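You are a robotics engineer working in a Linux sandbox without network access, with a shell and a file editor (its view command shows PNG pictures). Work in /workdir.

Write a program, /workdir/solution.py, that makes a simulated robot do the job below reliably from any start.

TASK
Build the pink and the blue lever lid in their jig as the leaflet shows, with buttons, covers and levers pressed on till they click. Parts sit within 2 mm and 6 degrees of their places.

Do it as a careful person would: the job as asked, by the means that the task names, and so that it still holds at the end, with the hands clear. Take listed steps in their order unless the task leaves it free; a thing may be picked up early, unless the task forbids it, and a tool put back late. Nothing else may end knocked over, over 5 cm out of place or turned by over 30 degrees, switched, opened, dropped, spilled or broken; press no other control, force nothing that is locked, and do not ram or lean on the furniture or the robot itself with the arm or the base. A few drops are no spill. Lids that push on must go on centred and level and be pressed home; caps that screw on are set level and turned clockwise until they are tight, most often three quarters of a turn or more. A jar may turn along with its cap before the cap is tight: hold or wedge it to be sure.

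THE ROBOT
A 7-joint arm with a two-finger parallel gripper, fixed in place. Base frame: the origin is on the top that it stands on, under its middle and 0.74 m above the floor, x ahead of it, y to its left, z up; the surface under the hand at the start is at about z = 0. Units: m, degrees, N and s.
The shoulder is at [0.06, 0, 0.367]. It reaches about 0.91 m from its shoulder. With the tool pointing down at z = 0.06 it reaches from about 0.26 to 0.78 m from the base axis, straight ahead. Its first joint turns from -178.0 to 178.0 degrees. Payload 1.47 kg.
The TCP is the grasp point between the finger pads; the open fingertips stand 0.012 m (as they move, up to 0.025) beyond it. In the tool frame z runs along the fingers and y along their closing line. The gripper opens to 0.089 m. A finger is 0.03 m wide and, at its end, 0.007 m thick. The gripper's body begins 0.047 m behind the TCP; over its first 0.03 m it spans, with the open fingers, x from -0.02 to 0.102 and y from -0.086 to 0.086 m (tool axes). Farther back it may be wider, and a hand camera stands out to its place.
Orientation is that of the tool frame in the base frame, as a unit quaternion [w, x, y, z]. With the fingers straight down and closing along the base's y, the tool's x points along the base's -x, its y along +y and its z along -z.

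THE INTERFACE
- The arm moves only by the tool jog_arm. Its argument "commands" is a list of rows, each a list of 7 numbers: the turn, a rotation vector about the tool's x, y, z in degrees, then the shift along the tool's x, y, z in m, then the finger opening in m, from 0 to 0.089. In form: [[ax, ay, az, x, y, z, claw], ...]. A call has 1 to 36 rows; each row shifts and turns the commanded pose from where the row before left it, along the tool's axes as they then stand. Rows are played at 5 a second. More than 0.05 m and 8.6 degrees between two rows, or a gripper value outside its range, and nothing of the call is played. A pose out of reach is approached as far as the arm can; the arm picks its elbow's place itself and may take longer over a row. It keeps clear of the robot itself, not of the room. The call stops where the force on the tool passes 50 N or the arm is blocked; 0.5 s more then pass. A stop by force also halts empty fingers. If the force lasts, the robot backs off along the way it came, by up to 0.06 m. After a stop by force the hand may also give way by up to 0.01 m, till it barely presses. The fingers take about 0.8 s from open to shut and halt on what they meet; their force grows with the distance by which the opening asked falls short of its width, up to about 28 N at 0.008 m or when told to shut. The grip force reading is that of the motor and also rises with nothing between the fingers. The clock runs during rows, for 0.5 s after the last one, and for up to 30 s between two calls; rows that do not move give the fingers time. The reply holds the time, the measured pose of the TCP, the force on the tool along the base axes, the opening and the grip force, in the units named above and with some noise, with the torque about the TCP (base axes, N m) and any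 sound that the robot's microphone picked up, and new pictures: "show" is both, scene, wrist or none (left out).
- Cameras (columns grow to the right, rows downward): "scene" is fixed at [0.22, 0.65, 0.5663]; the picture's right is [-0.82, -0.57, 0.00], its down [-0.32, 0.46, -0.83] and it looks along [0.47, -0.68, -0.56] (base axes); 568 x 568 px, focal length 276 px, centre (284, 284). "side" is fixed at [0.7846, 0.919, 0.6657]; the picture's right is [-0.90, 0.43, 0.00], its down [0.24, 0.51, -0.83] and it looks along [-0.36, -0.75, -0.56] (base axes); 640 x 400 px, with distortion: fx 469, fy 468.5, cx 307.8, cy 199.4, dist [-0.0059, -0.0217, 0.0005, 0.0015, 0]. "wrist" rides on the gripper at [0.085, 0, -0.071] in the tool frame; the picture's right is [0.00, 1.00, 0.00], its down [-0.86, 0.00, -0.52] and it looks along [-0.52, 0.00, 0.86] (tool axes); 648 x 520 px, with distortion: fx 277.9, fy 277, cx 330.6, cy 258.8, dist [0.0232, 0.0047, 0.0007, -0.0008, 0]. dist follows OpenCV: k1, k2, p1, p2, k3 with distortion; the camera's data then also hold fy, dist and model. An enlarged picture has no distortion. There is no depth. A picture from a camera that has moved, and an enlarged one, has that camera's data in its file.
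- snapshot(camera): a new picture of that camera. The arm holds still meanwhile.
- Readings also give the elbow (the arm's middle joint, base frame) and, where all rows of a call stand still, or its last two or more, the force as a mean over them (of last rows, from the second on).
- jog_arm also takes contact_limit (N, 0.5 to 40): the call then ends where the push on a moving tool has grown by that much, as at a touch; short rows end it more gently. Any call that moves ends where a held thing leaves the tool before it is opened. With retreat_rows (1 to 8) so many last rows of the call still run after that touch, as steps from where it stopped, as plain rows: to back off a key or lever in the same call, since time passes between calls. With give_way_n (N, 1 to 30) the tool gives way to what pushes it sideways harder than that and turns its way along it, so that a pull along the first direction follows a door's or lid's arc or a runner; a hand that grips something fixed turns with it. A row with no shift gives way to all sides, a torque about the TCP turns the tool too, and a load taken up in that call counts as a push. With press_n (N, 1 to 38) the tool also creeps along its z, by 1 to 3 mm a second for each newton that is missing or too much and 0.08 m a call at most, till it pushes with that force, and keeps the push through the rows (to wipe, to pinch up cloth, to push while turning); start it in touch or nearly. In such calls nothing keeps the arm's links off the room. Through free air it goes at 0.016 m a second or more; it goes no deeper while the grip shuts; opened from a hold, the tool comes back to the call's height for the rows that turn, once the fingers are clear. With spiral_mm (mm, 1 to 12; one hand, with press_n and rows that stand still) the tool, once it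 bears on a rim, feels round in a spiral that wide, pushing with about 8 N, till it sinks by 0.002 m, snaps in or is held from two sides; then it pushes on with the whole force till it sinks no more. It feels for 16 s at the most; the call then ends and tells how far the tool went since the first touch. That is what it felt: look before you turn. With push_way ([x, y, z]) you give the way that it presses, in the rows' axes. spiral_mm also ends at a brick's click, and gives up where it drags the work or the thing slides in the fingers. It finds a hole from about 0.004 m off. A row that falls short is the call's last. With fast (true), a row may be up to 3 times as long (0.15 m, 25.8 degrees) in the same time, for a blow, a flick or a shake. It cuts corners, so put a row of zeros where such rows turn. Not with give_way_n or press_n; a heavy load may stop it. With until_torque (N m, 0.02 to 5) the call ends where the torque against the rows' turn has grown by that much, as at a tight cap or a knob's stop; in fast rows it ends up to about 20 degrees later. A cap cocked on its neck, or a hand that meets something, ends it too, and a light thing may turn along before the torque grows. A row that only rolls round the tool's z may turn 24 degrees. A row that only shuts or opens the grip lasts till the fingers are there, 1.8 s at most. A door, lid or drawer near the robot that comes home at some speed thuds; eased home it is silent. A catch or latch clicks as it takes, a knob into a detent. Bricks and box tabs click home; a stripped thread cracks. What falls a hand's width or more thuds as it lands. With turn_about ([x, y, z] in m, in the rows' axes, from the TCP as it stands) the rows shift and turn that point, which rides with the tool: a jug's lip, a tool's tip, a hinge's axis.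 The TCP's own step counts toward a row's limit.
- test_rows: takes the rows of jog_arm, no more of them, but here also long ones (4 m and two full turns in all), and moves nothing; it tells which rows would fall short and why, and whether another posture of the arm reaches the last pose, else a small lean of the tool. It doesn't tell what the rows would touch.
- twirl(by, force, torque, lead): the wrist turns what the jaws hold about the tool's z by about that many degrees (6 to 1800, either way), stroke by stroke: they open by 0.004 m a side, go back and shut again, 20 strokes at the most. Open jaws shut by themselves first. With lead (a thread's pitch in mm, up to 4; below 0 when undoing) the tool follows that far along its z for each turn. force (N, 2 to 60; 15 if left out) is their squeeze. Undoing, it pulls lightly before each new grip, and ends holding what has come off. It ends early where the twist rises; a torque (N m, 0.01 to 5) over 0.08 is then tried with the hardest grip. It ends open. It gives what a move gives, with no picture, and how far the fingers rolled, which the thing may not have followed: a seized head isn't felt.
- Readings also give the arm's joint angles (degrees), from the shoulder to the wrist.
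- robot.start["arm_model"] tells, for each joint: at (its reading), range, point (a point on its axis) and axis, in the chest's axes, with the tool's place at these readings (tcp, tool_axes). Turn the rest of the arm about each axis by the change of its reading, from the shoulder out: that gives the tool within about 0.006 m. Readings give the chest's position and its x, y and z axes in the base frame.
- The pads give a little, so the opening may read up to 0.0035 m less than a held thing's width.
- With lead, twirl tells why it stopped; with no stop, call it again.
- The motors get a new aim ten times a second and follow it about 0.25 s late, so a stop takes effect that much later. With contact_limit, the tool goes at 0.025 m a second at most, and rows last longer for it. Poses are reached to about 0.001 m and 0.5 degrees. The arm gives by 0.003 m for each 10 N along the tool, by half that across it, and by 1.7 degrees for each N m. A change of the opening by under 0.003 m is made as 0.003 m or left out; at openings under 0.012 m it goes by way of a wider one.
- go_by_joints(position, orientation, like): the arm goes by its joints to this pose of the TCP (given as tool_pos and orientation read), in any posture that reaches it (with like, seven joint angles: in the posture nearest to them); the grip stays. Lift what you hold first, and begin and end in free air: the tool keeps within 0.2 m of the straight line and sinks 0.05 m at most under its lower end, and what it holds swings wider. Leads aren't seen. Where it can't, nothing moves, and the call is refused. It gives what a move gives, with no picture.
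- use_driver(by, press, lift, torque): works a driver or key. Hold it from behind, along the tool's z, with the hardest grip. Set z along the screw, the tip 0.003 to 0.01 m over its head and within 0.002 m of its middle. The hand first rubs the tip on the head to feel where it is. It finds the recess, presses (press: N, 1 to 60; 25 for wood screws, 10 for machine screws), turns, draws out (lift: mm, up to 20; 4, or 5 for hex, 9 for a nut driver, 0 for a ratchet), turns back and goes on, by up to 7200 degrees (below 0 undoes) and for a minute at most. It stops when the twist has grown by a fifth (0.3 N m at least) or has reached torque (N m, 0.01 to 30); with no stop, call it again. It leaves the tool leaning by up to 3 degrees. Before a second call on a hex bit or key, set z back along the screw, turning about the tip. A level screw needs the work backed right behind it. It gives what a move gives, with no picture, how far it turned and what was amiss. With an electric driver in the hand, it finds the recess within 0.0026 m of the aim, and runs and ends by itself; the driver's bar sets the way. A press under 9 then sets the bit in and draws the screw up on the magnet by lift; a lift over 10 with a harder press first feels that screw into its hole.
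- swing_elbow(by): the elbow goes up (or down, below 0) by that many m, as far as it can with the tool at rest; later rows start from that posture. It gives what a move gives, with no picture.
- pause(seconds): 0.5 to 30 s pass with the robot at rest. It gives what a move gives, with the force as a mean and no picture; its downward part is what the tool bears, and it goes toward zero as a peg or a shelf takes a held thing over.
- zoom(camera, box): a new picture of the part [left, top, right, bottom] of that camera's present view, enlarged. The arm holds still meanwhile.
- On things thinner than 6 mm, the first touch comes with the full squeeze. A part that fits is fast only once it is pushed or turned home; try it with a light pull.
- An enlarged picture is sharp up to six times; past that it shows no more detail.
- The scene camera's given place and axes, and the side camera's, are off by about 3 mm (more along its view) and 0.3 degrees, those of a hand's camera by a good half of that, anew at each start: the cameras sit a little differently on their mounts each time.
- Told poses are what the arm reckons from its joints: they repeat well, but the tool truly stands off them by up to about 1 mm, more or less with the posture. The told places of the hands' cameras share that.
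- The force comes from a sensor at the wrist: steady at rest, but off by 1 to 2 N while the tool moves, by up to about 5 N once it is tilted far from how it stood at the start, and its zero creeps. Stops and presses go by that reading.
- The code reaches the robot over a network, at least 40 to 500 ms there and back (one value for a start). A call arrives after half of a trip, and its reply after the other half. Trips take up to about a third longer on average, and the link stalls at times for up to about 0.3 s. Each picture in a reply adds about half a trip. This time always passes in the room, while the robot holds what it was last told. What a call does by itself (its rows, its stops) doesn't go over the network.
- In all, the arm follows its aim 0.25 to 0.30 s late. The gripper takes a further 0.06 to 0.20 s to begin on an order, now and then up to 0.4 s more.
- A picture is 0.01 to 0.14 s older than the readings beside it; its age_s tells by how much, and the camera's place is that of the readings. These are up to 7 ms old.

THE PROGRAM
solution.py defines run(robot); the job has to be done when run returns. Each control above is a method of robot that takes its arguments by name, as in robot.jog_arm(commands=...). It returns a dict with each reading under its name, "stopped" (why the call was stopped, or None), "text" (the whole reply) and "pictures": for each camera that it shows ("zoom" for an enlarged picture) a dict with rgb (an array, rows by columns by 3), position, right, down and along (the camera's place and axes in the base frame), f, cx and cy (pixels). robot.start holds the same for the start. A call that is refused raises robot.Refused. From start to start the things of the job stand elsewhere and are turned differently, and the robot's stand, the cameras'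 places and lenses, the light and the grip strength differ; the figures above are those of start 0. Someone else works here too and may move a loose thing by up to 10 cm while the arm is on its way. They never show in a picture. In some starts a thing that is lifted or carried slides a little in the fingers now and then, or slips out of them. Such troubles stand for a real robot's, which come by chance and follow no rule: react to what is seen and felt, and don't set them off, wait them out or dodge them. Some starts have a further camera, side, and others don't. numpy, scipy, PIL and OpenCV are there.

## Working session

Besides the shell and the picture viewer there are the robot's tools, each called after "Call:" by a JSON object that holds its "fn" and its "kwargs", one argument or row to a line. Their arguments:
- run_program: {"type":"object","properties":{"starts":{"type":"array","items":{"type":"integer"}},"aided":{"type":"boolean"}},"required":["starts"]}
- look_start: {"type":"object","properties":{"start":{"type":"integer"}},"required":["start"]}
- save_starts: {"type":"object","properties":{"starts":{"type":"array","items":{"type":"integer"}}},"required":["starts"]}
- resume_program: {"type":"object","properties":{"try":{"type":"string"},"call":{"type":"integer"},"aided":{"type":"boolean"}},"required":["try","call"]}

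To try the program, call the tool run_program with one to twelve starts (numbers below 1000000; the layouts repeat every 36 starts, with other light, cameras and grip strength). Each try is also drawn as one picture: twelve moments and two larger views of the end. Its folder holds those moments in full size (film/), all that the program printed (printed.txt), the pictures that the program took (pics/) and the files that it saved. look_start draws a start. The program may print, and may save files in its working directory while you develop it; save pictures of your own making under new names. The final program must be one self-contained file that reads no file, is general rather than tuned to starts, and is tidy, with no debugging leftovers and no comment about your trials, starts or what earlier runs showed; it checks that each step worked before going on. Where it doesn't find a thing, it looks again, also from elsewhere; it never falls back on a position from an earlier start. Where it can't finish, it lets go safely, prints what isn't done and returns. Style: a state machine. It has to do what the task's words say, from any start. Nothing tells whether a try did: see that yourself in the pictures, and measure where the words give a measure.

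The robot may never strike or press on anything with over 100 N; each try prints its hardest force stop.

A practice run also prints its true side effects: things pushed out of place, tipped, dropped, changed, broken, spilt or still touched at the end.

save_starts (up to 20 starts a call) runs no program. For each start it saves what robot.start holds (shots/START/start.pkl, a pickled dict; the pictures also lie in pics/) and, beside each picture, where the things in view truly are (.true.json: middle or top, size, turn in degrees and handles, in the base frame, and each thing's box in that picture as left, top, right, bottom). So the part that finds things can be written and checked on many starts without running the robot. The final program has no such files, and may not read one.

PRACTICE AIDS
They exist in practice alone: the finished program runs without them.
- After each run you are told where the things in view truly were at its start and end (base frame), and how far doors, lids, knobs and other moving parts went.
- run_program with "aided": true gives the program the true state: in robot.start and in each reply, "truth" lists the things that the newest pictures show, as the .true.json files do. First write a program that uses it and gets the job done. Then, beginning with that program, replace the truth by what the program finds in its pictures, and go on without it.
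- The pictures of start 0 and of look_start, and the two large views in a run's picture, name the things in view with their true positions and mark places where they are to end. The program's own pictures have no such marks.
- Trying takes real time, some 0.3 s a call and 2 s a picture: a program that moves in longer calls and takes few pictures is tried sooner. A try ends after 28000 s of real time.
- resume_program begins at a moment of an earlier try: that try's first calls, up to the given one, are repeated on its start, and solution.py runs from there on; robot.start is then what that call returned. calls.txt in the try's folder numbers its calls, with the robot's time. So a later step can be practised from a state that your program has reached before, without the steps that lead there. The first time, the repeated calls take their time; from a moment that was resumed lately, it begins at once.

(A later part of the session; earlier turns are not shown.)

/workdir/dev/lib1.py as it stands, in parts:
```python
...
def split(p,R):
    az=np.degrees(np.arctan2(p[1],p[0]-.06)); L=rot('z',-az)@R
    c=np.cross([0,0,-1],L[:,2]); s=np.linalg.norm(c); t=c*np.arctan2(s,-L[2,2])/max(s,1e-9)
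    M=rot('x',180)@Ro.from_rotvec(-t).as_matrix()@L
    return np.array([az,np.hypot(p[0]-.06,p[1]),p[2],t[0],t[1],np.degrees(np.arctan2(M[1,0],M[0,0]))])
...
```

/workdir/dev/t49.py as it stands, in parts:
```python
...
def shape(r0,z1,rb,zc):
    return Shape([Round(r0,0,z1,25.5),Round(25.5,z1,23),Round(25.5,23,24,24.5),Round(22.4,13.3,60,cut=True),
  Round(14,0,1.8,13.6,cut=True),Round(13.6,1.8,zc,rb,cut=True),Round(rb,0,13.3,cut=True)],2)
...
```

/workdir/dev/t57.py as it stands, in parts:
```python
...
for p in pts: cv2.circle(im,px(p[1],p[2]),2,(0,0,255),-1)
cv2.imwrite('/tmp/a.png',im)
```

View /workdir/runs/084_start154/film.png

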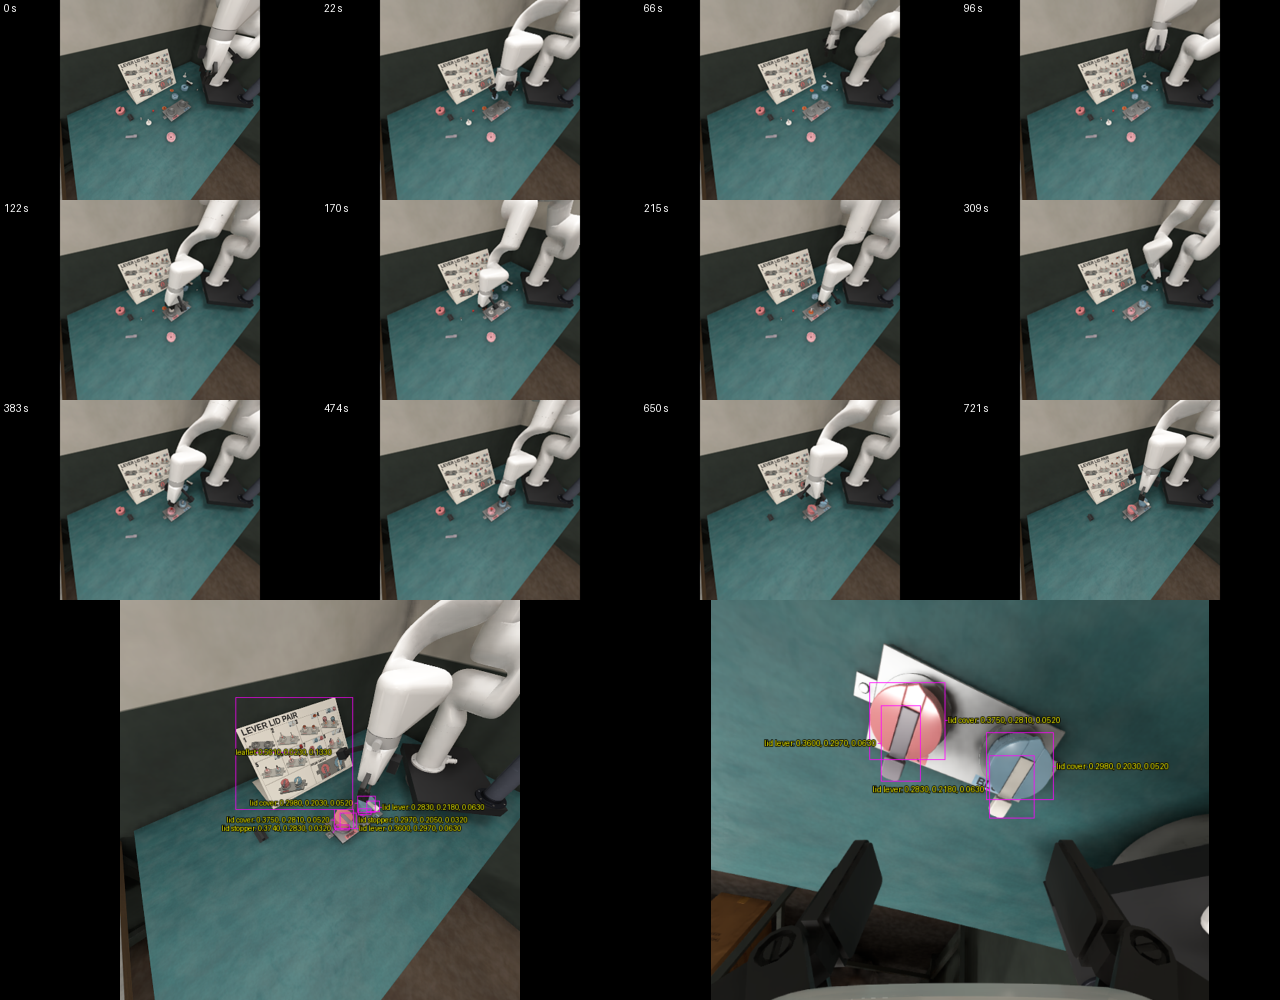

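```bash
cd /workdir; sed -n 1660,2195p solution.py | head -c 29000
```

```text
    def restings(self, load, gap, spots, way):
        """Poses that set the load on a free spot in this way."""
        spots, balls = spots[abs(norm(spots - PIVOT, axis=1) - 450) < 150], hand_balls(round(gap))
        aim, but, used = self.pilot.arm.aim, [self.room.table], []
        for spot in sorted(spots, key=lambda spot: norm(spot - place_of(aim))):
            ball = np.array([[*(spot + 10 * Z), load.shape.radius + 40]])
            if any(norm(spot - old) <= 70 for old in used) or self.room.clearance(ball, but) <= 0:
                continue
            used.append(spot)
            for spin in sorted((-90, 90, -45, 45), key=lambda spin: (-abs(spin), abs(spin - spin_of(aim)))):
                turn = hand_turn(heading_of(spot - PIVOT) + spin - 90, way.lean, way.roll)
                hand_low = (moved(turn, balls[:, :3])[:, 2] - balls[:, 3]).min() - 1
                low = min(moved(turn, load.corners)[:, 2].min(), hand_low)
                pose = frame((spot - moved(turn, load.middle)) * (1, 1, 0) - Z * low) @ turn
                ends = pose, backed(pose, HOVER)
                if all(self.pilot.hand_clearance(end, gap + 12, but) > 8 for end in ends) and self.pilot.reaches(*ends):
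                    yield pose


# --------------------------------------------------------------------- job

# The heights are those of the part's origin over the bench: where it sits in the end, where it is looked at in the
# hand, where it is still free, the most that counts as in, and the lowest that the hand takes it. The part is lined up
# with its base, and tried with one shift after another. A part that clicks is pressed at a point of its top.
Stage = namedtuple("Stage", "part base seat hover free inside lowest force shifts pressed_at")
ROUND_ABOUT = [0 * X, 0 * X, *1.2 * compass(np.arange(0, 720, 144))]
SIDE_TO_SIDE = [(x, y, 0) for y in (0, 0, 0.6, -0.6, 1.1, -1.1) for x in (-1.1, -0.4)]
STAGES = (Stage("valve", "jig", 12, 42, 30, 15.5, 9, 6, ROUND_ABOUT, None),
          Stage("seal", "valve", 16.3, 72, 62, 22, 14, 10, ROUND_ABOUT, None),
          Stage("stopper", "jig", 20, 72, 62, 23, 17, 6, ROUND_ABOUT, None),
          Stage("spring", "stopper", 33.3, 72, 64, 45, 39, 4, ROUND_ABOUT[:2], None),
          Stage("button", "stopper", 50, 72, 62, 54, 47, 5, ROUND_ABOUT, (0, 0, 11)),
          Stage("cover", "stopper", 38.5, 72, 52, 42, 36, 6, ROUND_ABOUT, (0, 0, 26.8)),
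          Stage("lever", "cover", 61.2, 84, 74, 63.8, 59, 2, SIDE_TO_SIDE, (27, 0, 3.6)))
HOOK = np.array([31, 0, -3])
FULCRUM = np.array([20, 0, 0.4])  # where the lever lies on the button
TOPPLED = [frame((-19, 0, -17), Z * turn) @ turned(Y, -tilt) for turn in (-20, 0, 20) for tilt in (55, 70)]
NESTS = {"pink": 55, "blue": -55}
LEVER_SHIFT = -20.1


class Job:
    """The state machine. Each state does its share and gives the next state, or raises a Trouble."""
    PATIENCE = 7

    def __init__(self, robot):
        self.robot = robot
        self.arm, self.room = Arm(robot), Room()
        self.pilot, self.eye = Pilot(self.arm, self.room), Eye(robot, self.arm)
        self.planner = Planner(self.pilot)
        self.pictures = list(robot.start["pictures"].values())
        self.steps = list(product(STAGES, NESTS))
        self.built = {colour: {} for colour in NESTS}
        self.scout = self.jig = self.part = self.hold = self.last_place = None
        self.is_needed = self.direct = False
        self.troubles = self.attempts = self.set_downs = self.presses = self.clicks_before = 0
        self.shunned = []

    def run(self, state):
        while state:
            try:
                state = state()
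            except Exception as trouble:
                print(f"{self.step_name}: {trouble}")
                self.troubles += 1
                state = self.recover if self.troubles < self.PATIENCE else self.give_up

    # What the present step is about

    @property
    def stage(self):
        return self.steps[0][0]

    @property
    def colour(self):
        return self.steps[0][1]

    @property
    def step_name(self):
        if self.last_place is None:
            return "first look"
        return f"{self.stage.part} of the {self.colour} lid" if self.steps else "last look"

    @property
    def base(self):
        return self.built[self.colour].get(self.stage.base, self.jig)

    def nest(self, colour):
        """The nest's x is the way of the cover's pointer, away from the labels."""
        return self.jig.pose @ frame(X * NESTS[colour], Z * -90)

    def skew(self, pose, colour):
        """By how much a cover or lever is turned in its nest."""
        return wrapped(heading_of(pose[:3, 0]) - heading_of(self.nest(colour)[:3, 0]))

    def seat(self):
        """Where the part belongs."""
        nest = self.nest(self.colour)
        place = place_of(nest if self.base is self.jig else self.base.pose) * (1, 1, 0) + Z * self.stage.seat
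        if self.stage.part == "lever":
            return frame(place, Z * heading_of(self.base.pose[:3, 0])) @ frame(X * LEVER_SHIFT)
        return frame(place, Z * heading_of(nest[:3, 0]))

    def lookalikes(self):
        """The loose things of the kind and colour that the present step needs."""
        parts = self.room.named(self.stage.part)
        return [part for part in parts if part.colour == self.colour or part.colour not in NESTS]

    def candidates(self):
        """The well seen parts that would do for the present step. The pink lid has the darker lever."""
        parts = [part for part in self.lookalikes() if part.weight > SURE]
        if self.stage.part == "lever":
            wanted = 2 if self.colour == "pink" else 1
            parts = sorted(parts, key=lambda lever: -lever.weight)[:wanted]
            return [min(parts, key=lambda lever: np.mean(lever.tints))] if len(parts) == wanted else []
        return sorted(parts, key=lambda part: norm(part.middle - self.jig.middle))

    def glimpsed(self):
        """The likeliest of the badly seen things that might do for the present step, or None."""
        parts = [part for part in self.lookalikes() if part.weight <= SURE]
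        return max(parts, key=lambda part: part.weight, default=None)

    def neighbour(self):
        """Another well seen part right beside the place where the needed one last was, or None."""
        reach = KINDS[self.stage.part].shape.radius
        near = [thing for thing in self.room.loose if thing.name in GRIPS and thing.weight > SURE
                and norm(thing.middle - self.last_place) < thing.shape.radius + reach]
        return next((thing for thing in near if thing not in self.lookalikes()), None)

    def goal(self):
        """The part's pose at the end of the hand's way; from there it drops to its seat."""
        return raised(self.seat(), max(0, self.stage.lowest - self.stage.seat))

    def is_holding(self):
        return self.pilot.load is not None and self.arm.gap > 1

    def holds_well(self):
        return self.is_holding() and -2 < self.hold.grip.width - self.arm.gap < self.hold.grip.give

    def check_grip(self):
        if not self.holds_well():
            raise Trouble("it slipped out of the fingers")

    # Getting to know the room

    def find_bench(self):
        """Finds the leaflet, which stands at the back of the bench."""
        found = find_leaflet([View(picture) for picture in self.pictures])
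        if found.support < 0.3 - 0.03 * self.troubles:
            raise Trouble("the leaflet is nowhere to be seen")
        leaflet = Thing("leaflet", LEAFLET, found.pose, 8)
        self.room.fixed += [leaflet, Thing("walls", WALLS, found.pose, 10)]
        self.scout = Scout(self.pilot, self.eye, leaflet)
        return self.find_jig

    def look_about(self):
        """Turns the hand on the spot and takes new pictures."""
        self.pilot.cross(np.r_[self.arm.joints[:6], (0, 70, -70)[self.troubles % 3]])
        self.pictures = [self.robot.snapshot(camera=name)["pictures"][name] for name in self.robot.start["pictures"]]
        return self.find_bench

    def look_down(self, jig, spin):
        """A view of the jig from above with this spin of the hand, or None."""
        azimuth = heading_of(jig.middle - PIVOT)
        over = frame(jig.middle + 170 * Z) @ hand_turn(azimuth + spin - 90, 0) @ frame(-20 * X)
        poses = [frame(out * compass(azimuth)) @ over for out in (0, 25, 50, -25)]
        if any(is_roomy(pose) and self.pilot.try_travel(pose, OPEN) for pose in poses):
            return self.eye.look(np.vstack([jig.corners + 8 * CUBE[:, None], jig.corners[None] + 30 * Z]))
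        return None

    def views_of(self, jig):
        """Views of the jig from several sides."""
        side = np.sign(spin_of(self.arm.aim)) or 1
        views = [view for spin in (110, 0, -110) if (view := self.look_down(jig, side * spin))]
        if len(views) < 2:
            raise Trouble("there is no place to look at the jig from")
        return views

    def find_jig(self):
        """Finds the jig, and from looks at it from several sides also how the camera sits on the hand."""
        self.room.loose = []
        if not self.scout.search(lambda: self.room.named("jig"), self.scout.spots.mean(0)):
            raise Trouble("the jig is nowhere to be seen")
        jig = max(self.room.loose, key=lambda thing: thing.weight)
        views = self.views_of(jig)
        pose = max((jig.pose, jig.pose @ frame(10 * Y, 180 * Z)), key=lambda pose: label_contrast(pose, views))
        mounts = [view.pose for view in views]
        found = fit(JIG, pose, views, (4, 4, 0, 0, 0, 2), mount_spread=(2, 2, 3, 0.25, 0.25, 0.25))
        if found.support < 0.3 or label_contrast(found.pose, views) < 0.1:
            raise Trouble("that is not the jig")
        self.eye.mount = self.eye.mount @ inverse(mounts[0]) @ views[0].pose
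        self.jig = Thing("jig", JIG, found.pose, 0.8)
        self.room.fixed.append(self.jig)
        self.room.loose, self.scout.kinds = [], list(KINDS.values())
        return self.survey

    def survey(self):
        self.scout.search()
        self.last_place = self.jig.middle
        return self.choose

    # Taking a part

    def choose(self):
        """Picks the part for this step, or else what is in its way or what it may be leaning on."""
        if self.troubles >= 2 and self.plan(self.neighbour()):
            return self.approach
        if not (self.candidates() or self.glimpsed()):
            self.scout.search(self.candidates, self.last_place)
        parts = self.candidates()
        if not parts:
            self.part = self.glimpsed()
            if self.part:
                return self.inspect
            self.troubles += 1
            raise Trouble("it is nowhere to be seen")
        if any(self.plan(part) for part in parts):
            return self.approach
        self.part = next((part for part in parts if not part.examined), None)
        if self.part:
            return self.inspect
        if any(self.plan(self.planner.blocker(part)) for part in parts):
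            return self.approach
        self.last_place, self.shunned = parts[0].middle, []
        self.room.loose.remove(parts[0])
        raise Trouble("the hand cannot get at it")

    def plan(self, part):
        """Chooses a hold on the part, and tells whether there is one."""
        if part is None:
            return False
        self.part = part
        self.is_needed = part in self.candidates()
        if self.is_needed:
            self.last_place = part.middle
        goal = self.goal() if self.is_needed else None
        self.hold, self.direct = self.planner.plan(part, goal, self.shunned, self.set_downs > 0)
        return self.hold is not None

    def inspect(self):
        """Takes a closer look at a part that was badly seen or seems to be out of the hand's reach."""
        self.last_place = self.part.middle
        self.scout.visit(self.part)
        if self.scout.examine(self.part) is None:
            raise Trouble("it is not where it seemed to be")
        return self.choose

    def approach(self):
        """Hovers over the part and looks at it, and again if what it sees calls for another hold."""
        for _ in range(4):
            hover = backed(self.hold.pose, HOVER)
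            if not (self.pilot.try_travel(hover, self.hold.opening) and agree(self.arm.pose, hover, 5, 5)):
                raise Trouble("there is no free way to it")
            part = self.scout.examine(self.part)
            if part is None:
                raise Trouble("it is no longer where it was")
            if not self.plan(part):
                return self.choose
            if agree(self.arm.aim, backed(self.hold.pose, HOVER), 14, 16):
                break
        return self.grasp

    def grasp(self):
        arm, hold, part = self.arm, self.hold, self.part
        self.pilot.travel(backed(hold.pose, HOVER), hold.opening)
        touched = arm.feel(hold.pose, 5, 6)
        short = norm(place_of(arm.pose - hold.pose))
        if touched and self.shunned and 1.5 < short < 6:  # early once more: the bench is higher than the arm reckons
            hold = hold._replace(pose=raised(hold.pose, short + 1.5))
            arm.go(hold.pose)
        elif short > (1.5 if touched else 3):
            self.shunned.append(hold.pose @ turned(Z, 180))
            arm.go(backed(arm.aim, HOVER))
            raise Trouble("the fingers met something on their way down")
        arm.grip(0)
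        held = inverse(arm.pose) @ hold.pose @ hold.held
        self.pilot.load = replace(part, pose=frame(Y * (hold.held - held)[1, 3]) @ held, examined=False, perched=False)
        if not self.holds_well():
            self.pilot.load = None
            arm.grip(hold.opening)
            arm.go(backed(arm.aim, HOVER))
            raise Trouble("the fingers did not close on it")
        self.room.loose.remove(part)
        self.attempts = 0
        if not arm.go(backed(hold.pose, HOVER)):
            raise Trouble(f"a move ended early ({arm.stopped})")
        self.check_grip()
        return self.carry if self.direct else self.set_down

    def set_down(self):
        """Stands the held part on a free spot of the bench, from where it can be taken in a better way."""
        arm, load, width = self.arm, self.pilot.load, self.hold.grip.width
        spots = self.scout.safe_spots
        if self.is_needed:
            pose = self.planner.resting(load, width, spots, self.goal())
            self.last_place = place_of(pose)
        else:
            pose = self.planner.resting(load, width, spots[norm(spots - self.last_place, axis=1) > 120], None)
        self.pilot.travel(backed(pose, 40))
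        arm.feel(backed(pose, -2), 3, 6)
        if not self.is_holding():
            raise Trouble("it slipped out of the fingers")
        arm.grip(max(width, arm.gap) + 12)
        load.pose, self.pilot.load = arm.pose @ load.pose, None
        self.room.loose.append(load)
        arm.go(backed(arm.aim, HOVER))
        if arm.aim[2, 0] < -0.3:  # the camera is too low for a good look
            self.scout.visit(load)
        self.scout.examine(load)
        self.set_downs += 1
        if self.set_downs > 6:
            raise Trouble("it cannot be taken in a way that leads to its seat")
        return self.choose

    # Building it in

    def carry(self):
        """Brings the part over its seat; the lever to one side of it, where it does not hide the cover."""
        load = self.pilot.load
        seat = self.planner.placing(load.name, load.pose, self.goal())
        if seat is None:
            return self.set_down
        hover = raised(seat @ inverse(load.pose), self.stage.hover - seat[2, 3])
        inward = -np.sign(NESTS[self.colour]) * self.jig.pose[:3, 0]
        poses = [frame(inward * aside) @ hover for aside in ((44, -44, 0) if load.name == "lever" else (0,))]
        if not any(is_roomy(pose) and self.pilot.try_travel(pose) for pose in poses):
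            self.pilot.travel(hover)
        return self.line_up

    def line_up(self):
        """Measures the held part and its base in one picture."""
        arm, load, base = self.arm, self.pilot.load, self.base
        held = replace(load, pose=arm.pose @ load.pose)
        nest = place_of(self.seat()) * (1, 1, 0) + 33 * compass(np.arange(0, 360, 30))
        around = (held.corners + 4 * CUBE[:, None]).reshape(-1, 3)
        under = base.corners if base.name == "cover" else np.vstack([nest + 20 * Z, nest + Z * self.stage.seat])
        view = self.eye.look(np.vstack([around, under]))
        self.check_grip()
        found = fit_held(held, view, arm.pose, self.hold.grip.centre)
        if found.support < 0.17:
            raise Trouble("it has shifted in the fingers")
        held.pose, load.pose = found.pose, inverse(arm.pose) @ found.pose
        if load.name == "cover" and pointed(held, view) is not held.pose:
            load.pose = load.pose @ turned(Z, 180)
            raise Trouble("it is held back to front")
        turn = 2.5 * (base.name == "cover")
        seen = fit(base.shape, base.pose, [view], (0.8, 0.8, 0, 0, 0, turn), [held, *self.room.screens(base)])
        if seen.support > 0.25:
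            base.pose = seen.pose
        return self.insert

    def insert(self):
        """Lowers the part by feel. Where it stalls on a rim, it is lined up anew and tried a little to the side."""
        arm, stage, load = self.arm, self.stage, self.pilot.load
        seat = self.seat() @ frame(stage.shifts[self.attempts])
        if KINDS[load.name].is_round:
            held = arm.pose @ load.pose
            seat = frame(place_of(seat), swing(held[:3, 2], Z)) @ frame(turn=turn_of(held))
        lead, tip = (HOOK, frame(HOOK, 8 * Y) @ frame(-HOOK)) if load.name == "lever" else (0 * Z, SAME)
        start = raised(seat @ tip @ inverse(load.pose), stage.free - stage.seat)
        self.clicks_before = arm.clicks
        if not arm.go(start):
            raise Trouble(f"a move ended early ({arm.stopped})")
        arm.centre(start, 0.4, moved(load.pose, lead))
        if load.name == "lever":
            self.hook_in(load.pose @ inverse(tip) @ inverse(load.pose))
        else:
            self.push_in()
        self.check_grip()
        if self.height() < stage.inside:
            return self.straighten if load.name == "lever" else self.release
        arm.go(raised(arm.aim, stage.hover - self.height()))
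        self.attempts += 1
        if self.attempts == len(stage.shifts):
            raise Trouble("it does not go in")
        return self.carry

    def height(self, point=(0, 0, 0)):
        """How high this point of the held part is."""
        return moved(self.arm.pose @ self.pilot.load.pose, point)[2]

    def lower(self, height, point=(0, 0, 0)):
        self.arm.feel(raised(self.arm.aim, height - self.height(point)), self.stage.force)

    def push_in(self):
        stage = self.stage
        self.lower(stage.lowest)
        if self.height() > stage.inside and stage.part != "spring":
            self.arm.rub(2, 1.2)
            self.lower(stage.lowest)

    def hook_in(self, levelling):
        """Dips the tipped lever's hook into the slot. Laid level from there, the lever turns the slot into line."""
        hooked = self.stage.seat + HOOK[2] + 1
        self.lower(hooked, HOOK)
        if self.height(HOOK) < hooked + 3.5:
            self.arm.feel(self.arm.aim @ levelling, 6, 2)
            self.lower(self.stage.lowest)

    def straighten(self):
        """Turns a cover that has come askew back into line, by the lever that lies in its slot."""
        arm, cover = self.arm, self.base
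        axis, turn = place_of(cover.pose), self.skew(cover.pose, self.colour)
        if abs(turn) > 1.5:
            arm.feel(frame(axis, -turn * Z) @ frame(-axis) @ arm.aim, 10, 2)
            cover.pose = frame(axis, Z * heading_of((arm.pose @ self.pilot.load.pose)[:3, 0]))
        return self.lean_back

    def lean_back(self):
        """Eases the lever forward and lowers its heavy end. Let go when level, it rocks and may topple out."""
        arm, held = self.arm, self.pilot.load.pose
        ahead = arm.aim @ held @ frame(X * (-0.3 - (inverse(self.seat()) @ arm.pose @ held)[0, 3]))
        poses = [ahead @ frame(FULCRUM, -tilt * Y) @ frame(-FULCRUM) @ inverse(held) for tilt in (7, 5, 3, 0)]
        arm.feel(next((pose for pose in poses if stretch(pose) > 215), poses[-1]), 2, 2)
        return self.release

    def release(self):
        self.arm.grip(self.hold.grip.width + 7)
        self.pilot.load = None
        self.arm.go(raised(self.arm.aim, 50))
        return self.verify

    def verify(self):
        """Sees whether the part sits in its place."""
        stage, seat, kind = self.stage, self.seat(), KINDS[self.stage.part]
        self.part = Thing(kind.name, kind.shape, seat, 0.8)
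        self.last_place = self.part.middle
        view = self.eye.look(self.part.corners + 12 * CUBE[:, None])
        spread = (1, 1, 0.5, 0.5, 4 if kind.name == "lever" else 0.5, 0 if kind.is_round else 2)
        found = fit(kind.shape, seat, [view], spread, self.room.screens(), axes=seat)
        if found.support < (0.36 if kind.name == "lever" else 0.15):  # the empty slot has edges like the lever's
            raise Trouble("it is not in its place")
        self.part.pose = frame(place_of(found.pose) * (1, 1, 0) + Z * stage.seat, Z * heading_of(found.pose[:3, 0]))
        self.built[self.colour][kind.name] = self.part
        self.room.fixed.append(self.part)
        return self.press if stage.pressed_at and self.arm.clicks == self.clicks_before else self.next_step

    def press(self):
        """Presses with the shut fingers, harder and harder, till the part clicks; each time a little elsewhere."""
        arm, part = self.arm, self.part
        touch = self.planner.pressing(part, self.stage.pressed_at + 1.5 * ROUND_ABOUT[1 + self.presses % 6])
        self.pilot.travel(raised(touch, 20), 0)
        arm.centre(touch, 0.8)
        idle = arm.force
        arm.feel(raised(arm.aim, -26), 3)
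        most = min(35 + 4 * self.presses, 45)
        self.presses += 1
        for _ in range(18):
            push = arm.force - idle
            step = frame((0.12 * push[0], 0.12 * push[1], -1.3))  # giving way to the side keeps the push straight
            if arm.clicks > self.clicks_before or push[2] > most or not arm.play([step @ arm.aim]):
                break
        arm.go(raised(touch, 35))
        if arm.clicks == self.clicks_before:
            raise Trouble("it did not click")
        return self.next_step

    def next_step(self):
        self.steps.pop(0)
        self.troubles = self.set_downs = self.presses = 0
        self.shunned = []
        return self.choose if self.steps else self.finish

    # Ending, and getting out of trouble

    def finish(self):
        """Draws the hand clear and looks whether covers and levers still are as they belong."""
        self.pilot.travel(raised(self.arm.aim, 60), OPEN)
        spin = np.clip(spin_of(self.arm.aim), -110, 110)
        views = [view for turn in (spin, spin - 70 * (np.sign(spin) or 1)) if (view := self.look_down(self.jig, turn))]
        amiss = []
        for colour, name in product(NESTS, ("cover", "lever")):
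            part = self.built[colour][name]
            found = fit(part.shape, part.pose, views, (1, 1, 0, 0, 0, 2), self.room.screens(part))
            if found.support < 0.15 or abs(self.skew(found.pose, colour)) > 6:
                amiss.append(f"{name} of the {colour} lid")
        print("Not seen in its place: " + ", ".join(amiss) if amiss else "Both lids are built.")

    def recover(self):
        """Finds out how things stand and goes on from there."""
        arm = self.arm
        arm.rest()
        if self.jig is None:
            return self.find_jig if self.scout else self.look_about
        if self.last_place is None:
            return self.survey
        if not self.steps:
            return self.finish
        if self.stage.part in self.built[self.colour]:
            self.pilot.travel(raised(arm.aim, 20), OPEN)
            self.room.fixed.remove(self.built[self.colour].pop(self.stage.part))
            return self.verify
        if self.is_holding():
            return self.set_down
        slipped, self.pilot.load = self.pilot.load, None
        if slipped:
            self.last_place = place_of(arm.pose)
        elif self.hold:
            self.shunned.append(self.hold.pose)
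        by_jig = JIG.distance(moved(inverse(self.jig.pose), self.last_place * (1, 1, 0))) < (70 if slipped else 30)
        if by_jig and self.part not in self.room.loose or self.troubles >= 2 and (by_jig or not self.candidates()):
            return self.search_jig
        return self.choose

    def search_jig(self):
        """Looks whether the part has fallen onto the jig, or even into its seat."""
        views, kind = self.views_of(self.jig), KINDS[self.stage.part]
        known = [self.jig, *(part for lid in self.built.values() for part in lid.values()),
                 *(thing for thing in self.room.loose if thing.weight > SURE and thing is not self.part)]
        colour = self.colour if self.colour in kind.colours else kind.colours[0]
        part = find_perched(kind, colour, views, self.jig, known,
                            [self.seat() @ pose for pose in TOPPLED] if kind.name == "lever" else [])
        if part is None:
            return self.choose
        upright = kind.name == "spring" or tilt_of(part.pose) < 10
        if upright and kind.is_round and norm(part.middle - moved(self.seat(), kind.shape.middle)) < 4:
            self.clicks_before = self.arm.clicks
            return self.verify
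        part.tints = [tint_of(view, part) for view in views]
        self.room.loose = [part, *(thing for thing in self.room.loose if not thing.overlaps(part))]
        return self.choose

    def give_up(self):
        """Puts down what the hand holds, draws the hand clear and tells what is left."""
        try:
            if self.is_holding():
                self.set_down()
            self.pilot.travel(raised(self.arm.aim, 60))
        except Exception as trouble:
            print(f"Letting go: {trouble}")
        print("Not done:", ", ".join(f"{stage.part} of the {colour} lid" for stage, colour in self.steps))


def run(robot):
    job = Job(robot)
    job.run(job.find_bench)
```

```bash
cd /workdir; ls runs/084_start155/pics | sed -n '1,400p' | grep png | tr '\n' ' ' | head -c 1800; echo; cat > /tmp/mont.py <<'EOF'
import sys,glob,cv2,numpy as np
rows=[]
for s,(a,b) in ((154,(0.62,0.80)),(163,(0.62,0.80)),(155,(0.50,0.70)),(158,(0.50,0.70))):
    fs=sorted(glob.glob(f'/workdir/runs/084_start{s}/pics/*.png'))
    print(s,len(fs))
EOF
python3 /tmp/mont.py
```

```text
000_scene.png 000_side.png 000_wrist.png 006_zoom.png 011_zoom.png 015_zoom.png 018_zoom.png 022_zoom.png 026_zoom.png 030_zoom.png 037_zoom.png 040_zoom.png 045_zoom.png 047_zoom.png 050_zoom.png 053_zoom.png 056_zoom.png 064_zoom.png 069_zoom.png 074_zoom.png 080_zoom.png 090_zoom.png 101_zoom.png 106_zoom.png 114_zoom.png 121_zoom.png 127_zoom.png 135_zoom.png 143_zoom.png 149_zoom.png 158_zoom.png 166_zoom.png 170_zoom.png 179_zoom.png 190_zoom.png 195_zoom.png 204_zoom.png 211_zoom.png 216_zoom.png 224_zoom.png 230_zoom.png 236_zoom.png 244_zoom.png 255_zoom.png 260_zoom.png 269_zoom.png 280_zoom.png 297_zoom.png 305_zoom.png 312_zoom.png 326_zoom.png 336_zoom.png 342_zoom.png 361_zoom.png 367_zoom.png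 373_zoom.png 381_zoom.png 387_zoom.png 400_zoom.png 403_zoom.png 413_zoom.png 423_zoom.png 441_zoom.png 444_zoom.png 453_zoom.png 467_zoom.png 480_zoom.png 483_zoom.png 
154 71
163 67
155 68
158 67
```

```bash
cd /workdir; cat > /tmp/mont.py <<'EOF'
import sys,glob,cv2,numpy as np,os
rows=[]
for s,back in ((154,(24,12)),(163,(22,10)),(155,(30,18)),(158,(28,16))):
    fs=sorted(glob.glob(f'/workdir/runs/084_start{s}/pics/*_zoom.png'))
    fs=fs[-back[0]:-back[1]]
    ims=[]
    for f in fs:
        im=cv2.imread(f); h,w=im.shape[:2]; k=240/max(h,w); im=cv2.resize(im,None,fx=k,fy=k,interpolation=cv2.INTER_AREA)
        c=np.zeros((200,240,3),np.uint8); im=im[:200]; c[:im.shape[0],:im.shape[1]]=im
        cv2.putText(c,f'{s} {os.path.basename(f)[:3]}',(3,14),0,0.5,(0,255,255),1); ims.append(c)
    rows+= [np.hstack(ims[:6]),np.hstack(ims[6:])]
cv2.imwrite('/tmp/a.png',np.vstack(rows))
EOF
python3 /tmp/mont.py
```

```text
(no output)
```

View /tmp/a.png

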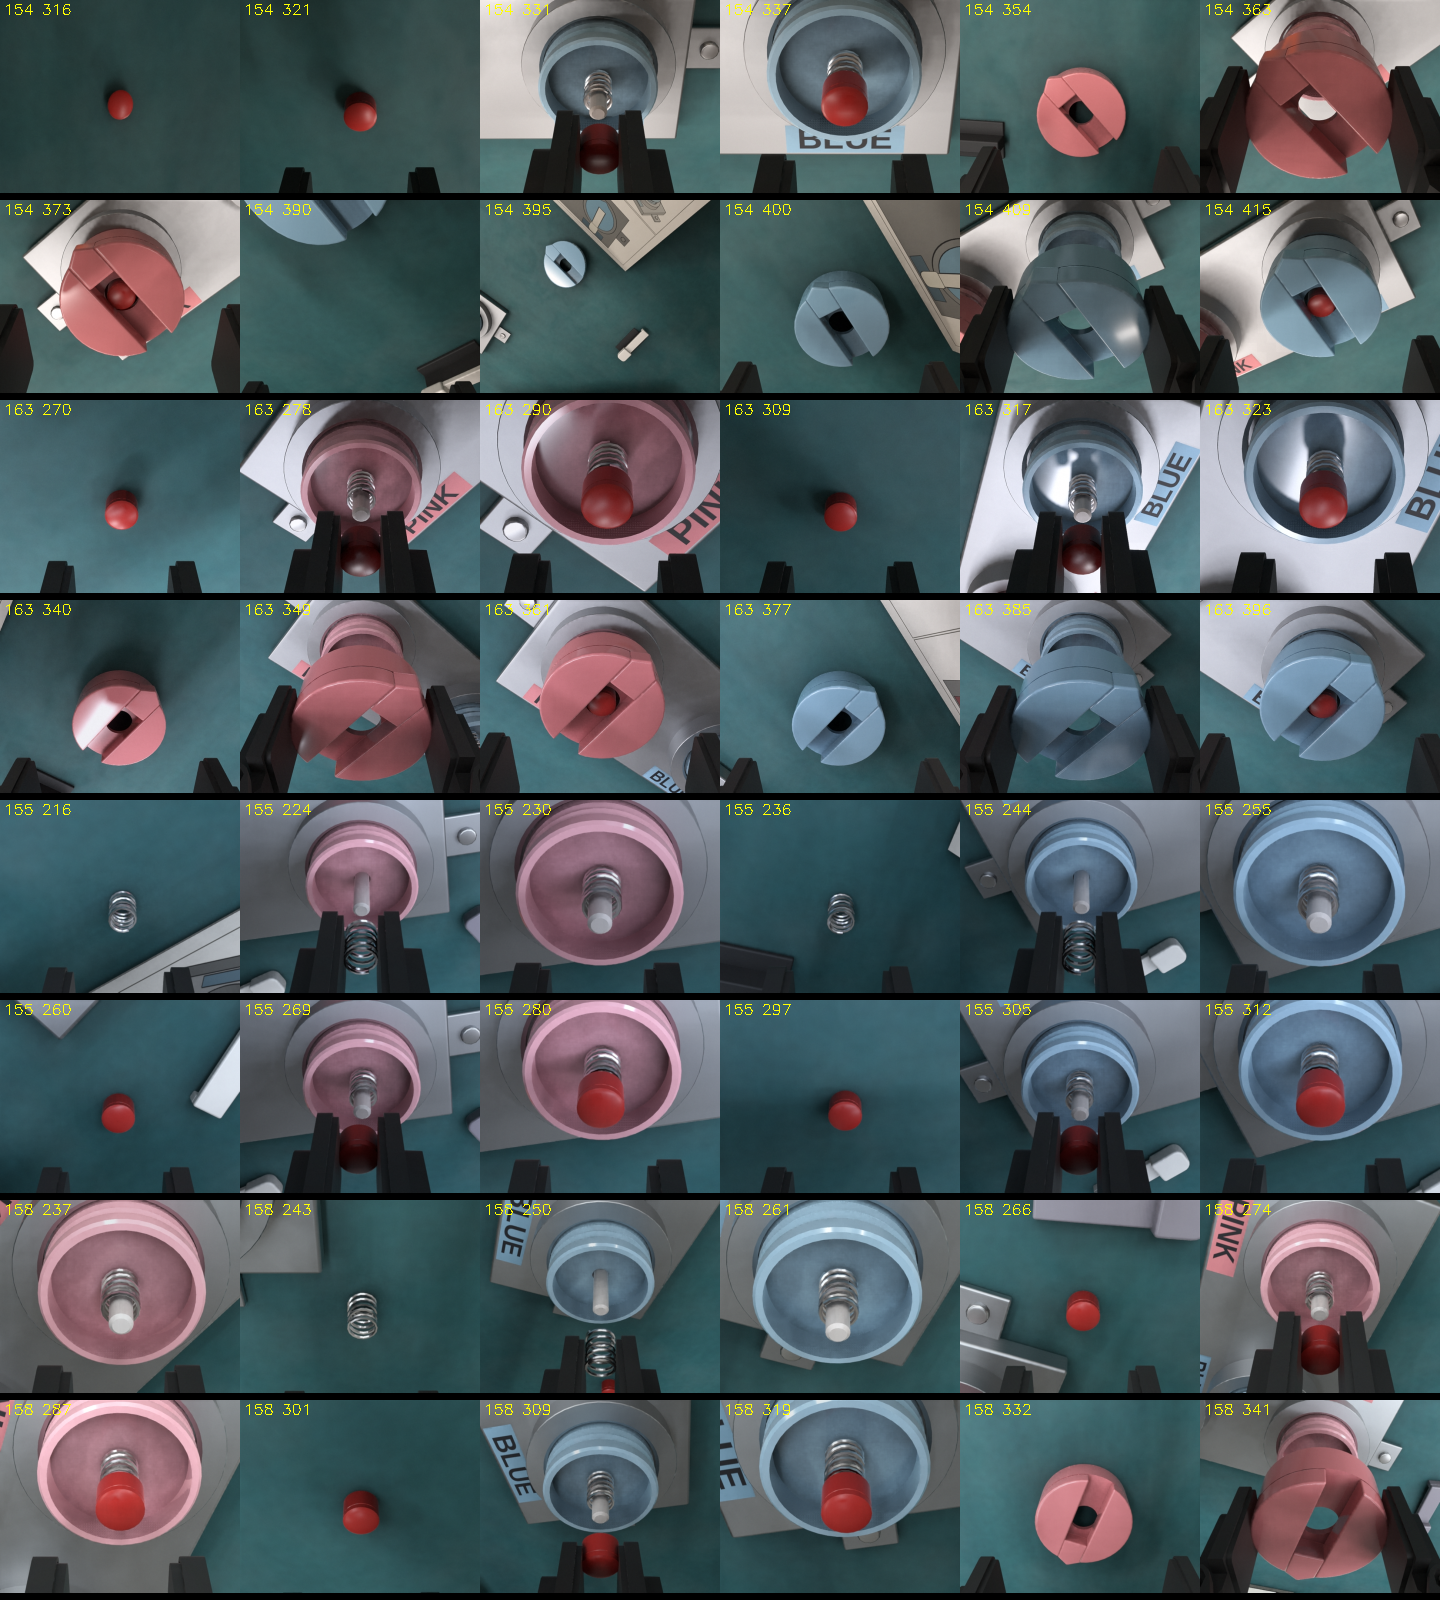

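```bash
cd /workdir; cat > /tmp/mont.py <<'EOF'
import sys,glob,cv2,numpy as np,os
rows=[]
for spec in sys.argv[2:]:
    s,a,b=map(int,spec.split(':'))
    fs=sorted(glob.glob(f'/workdir/runs/{sys.argv[1]}_start{s}/pics/*_zoom.png'))[a:b]
    ims=[]
    for f in fs:
        im=cv2.imread(f); h,w=im.shape[:2]; k=200/max(h,w); im=cv2.resize(im,None,fx=k,fy=k,interpolation=cv2.INTER_AREA)
        c=np.zeros((165,200,3),np.uint8); im=im[:165]; c[:im.shape[0],:im.shape[1]]=im
        cv2.putText(c,f'{s} {os.path.basename(f)[:3]}',(3,14),0,0.5,(0,255,255),1); ims.append(c)
    while len(ims)%8: ims.append(np.zeros((165,200,3),np.uint8))
    rows+=[np.hstack(ims[i:i+8]) for i in range(0,len(ims),8)]
cv2.imwrite('/tmp/a.png',np.vstack(rows))
EOF
python3 /tmp/mont.py 084 156:14:30 159:22:38 161:26:42 160:50:66 155:51:59
```

```text
(no output)
```

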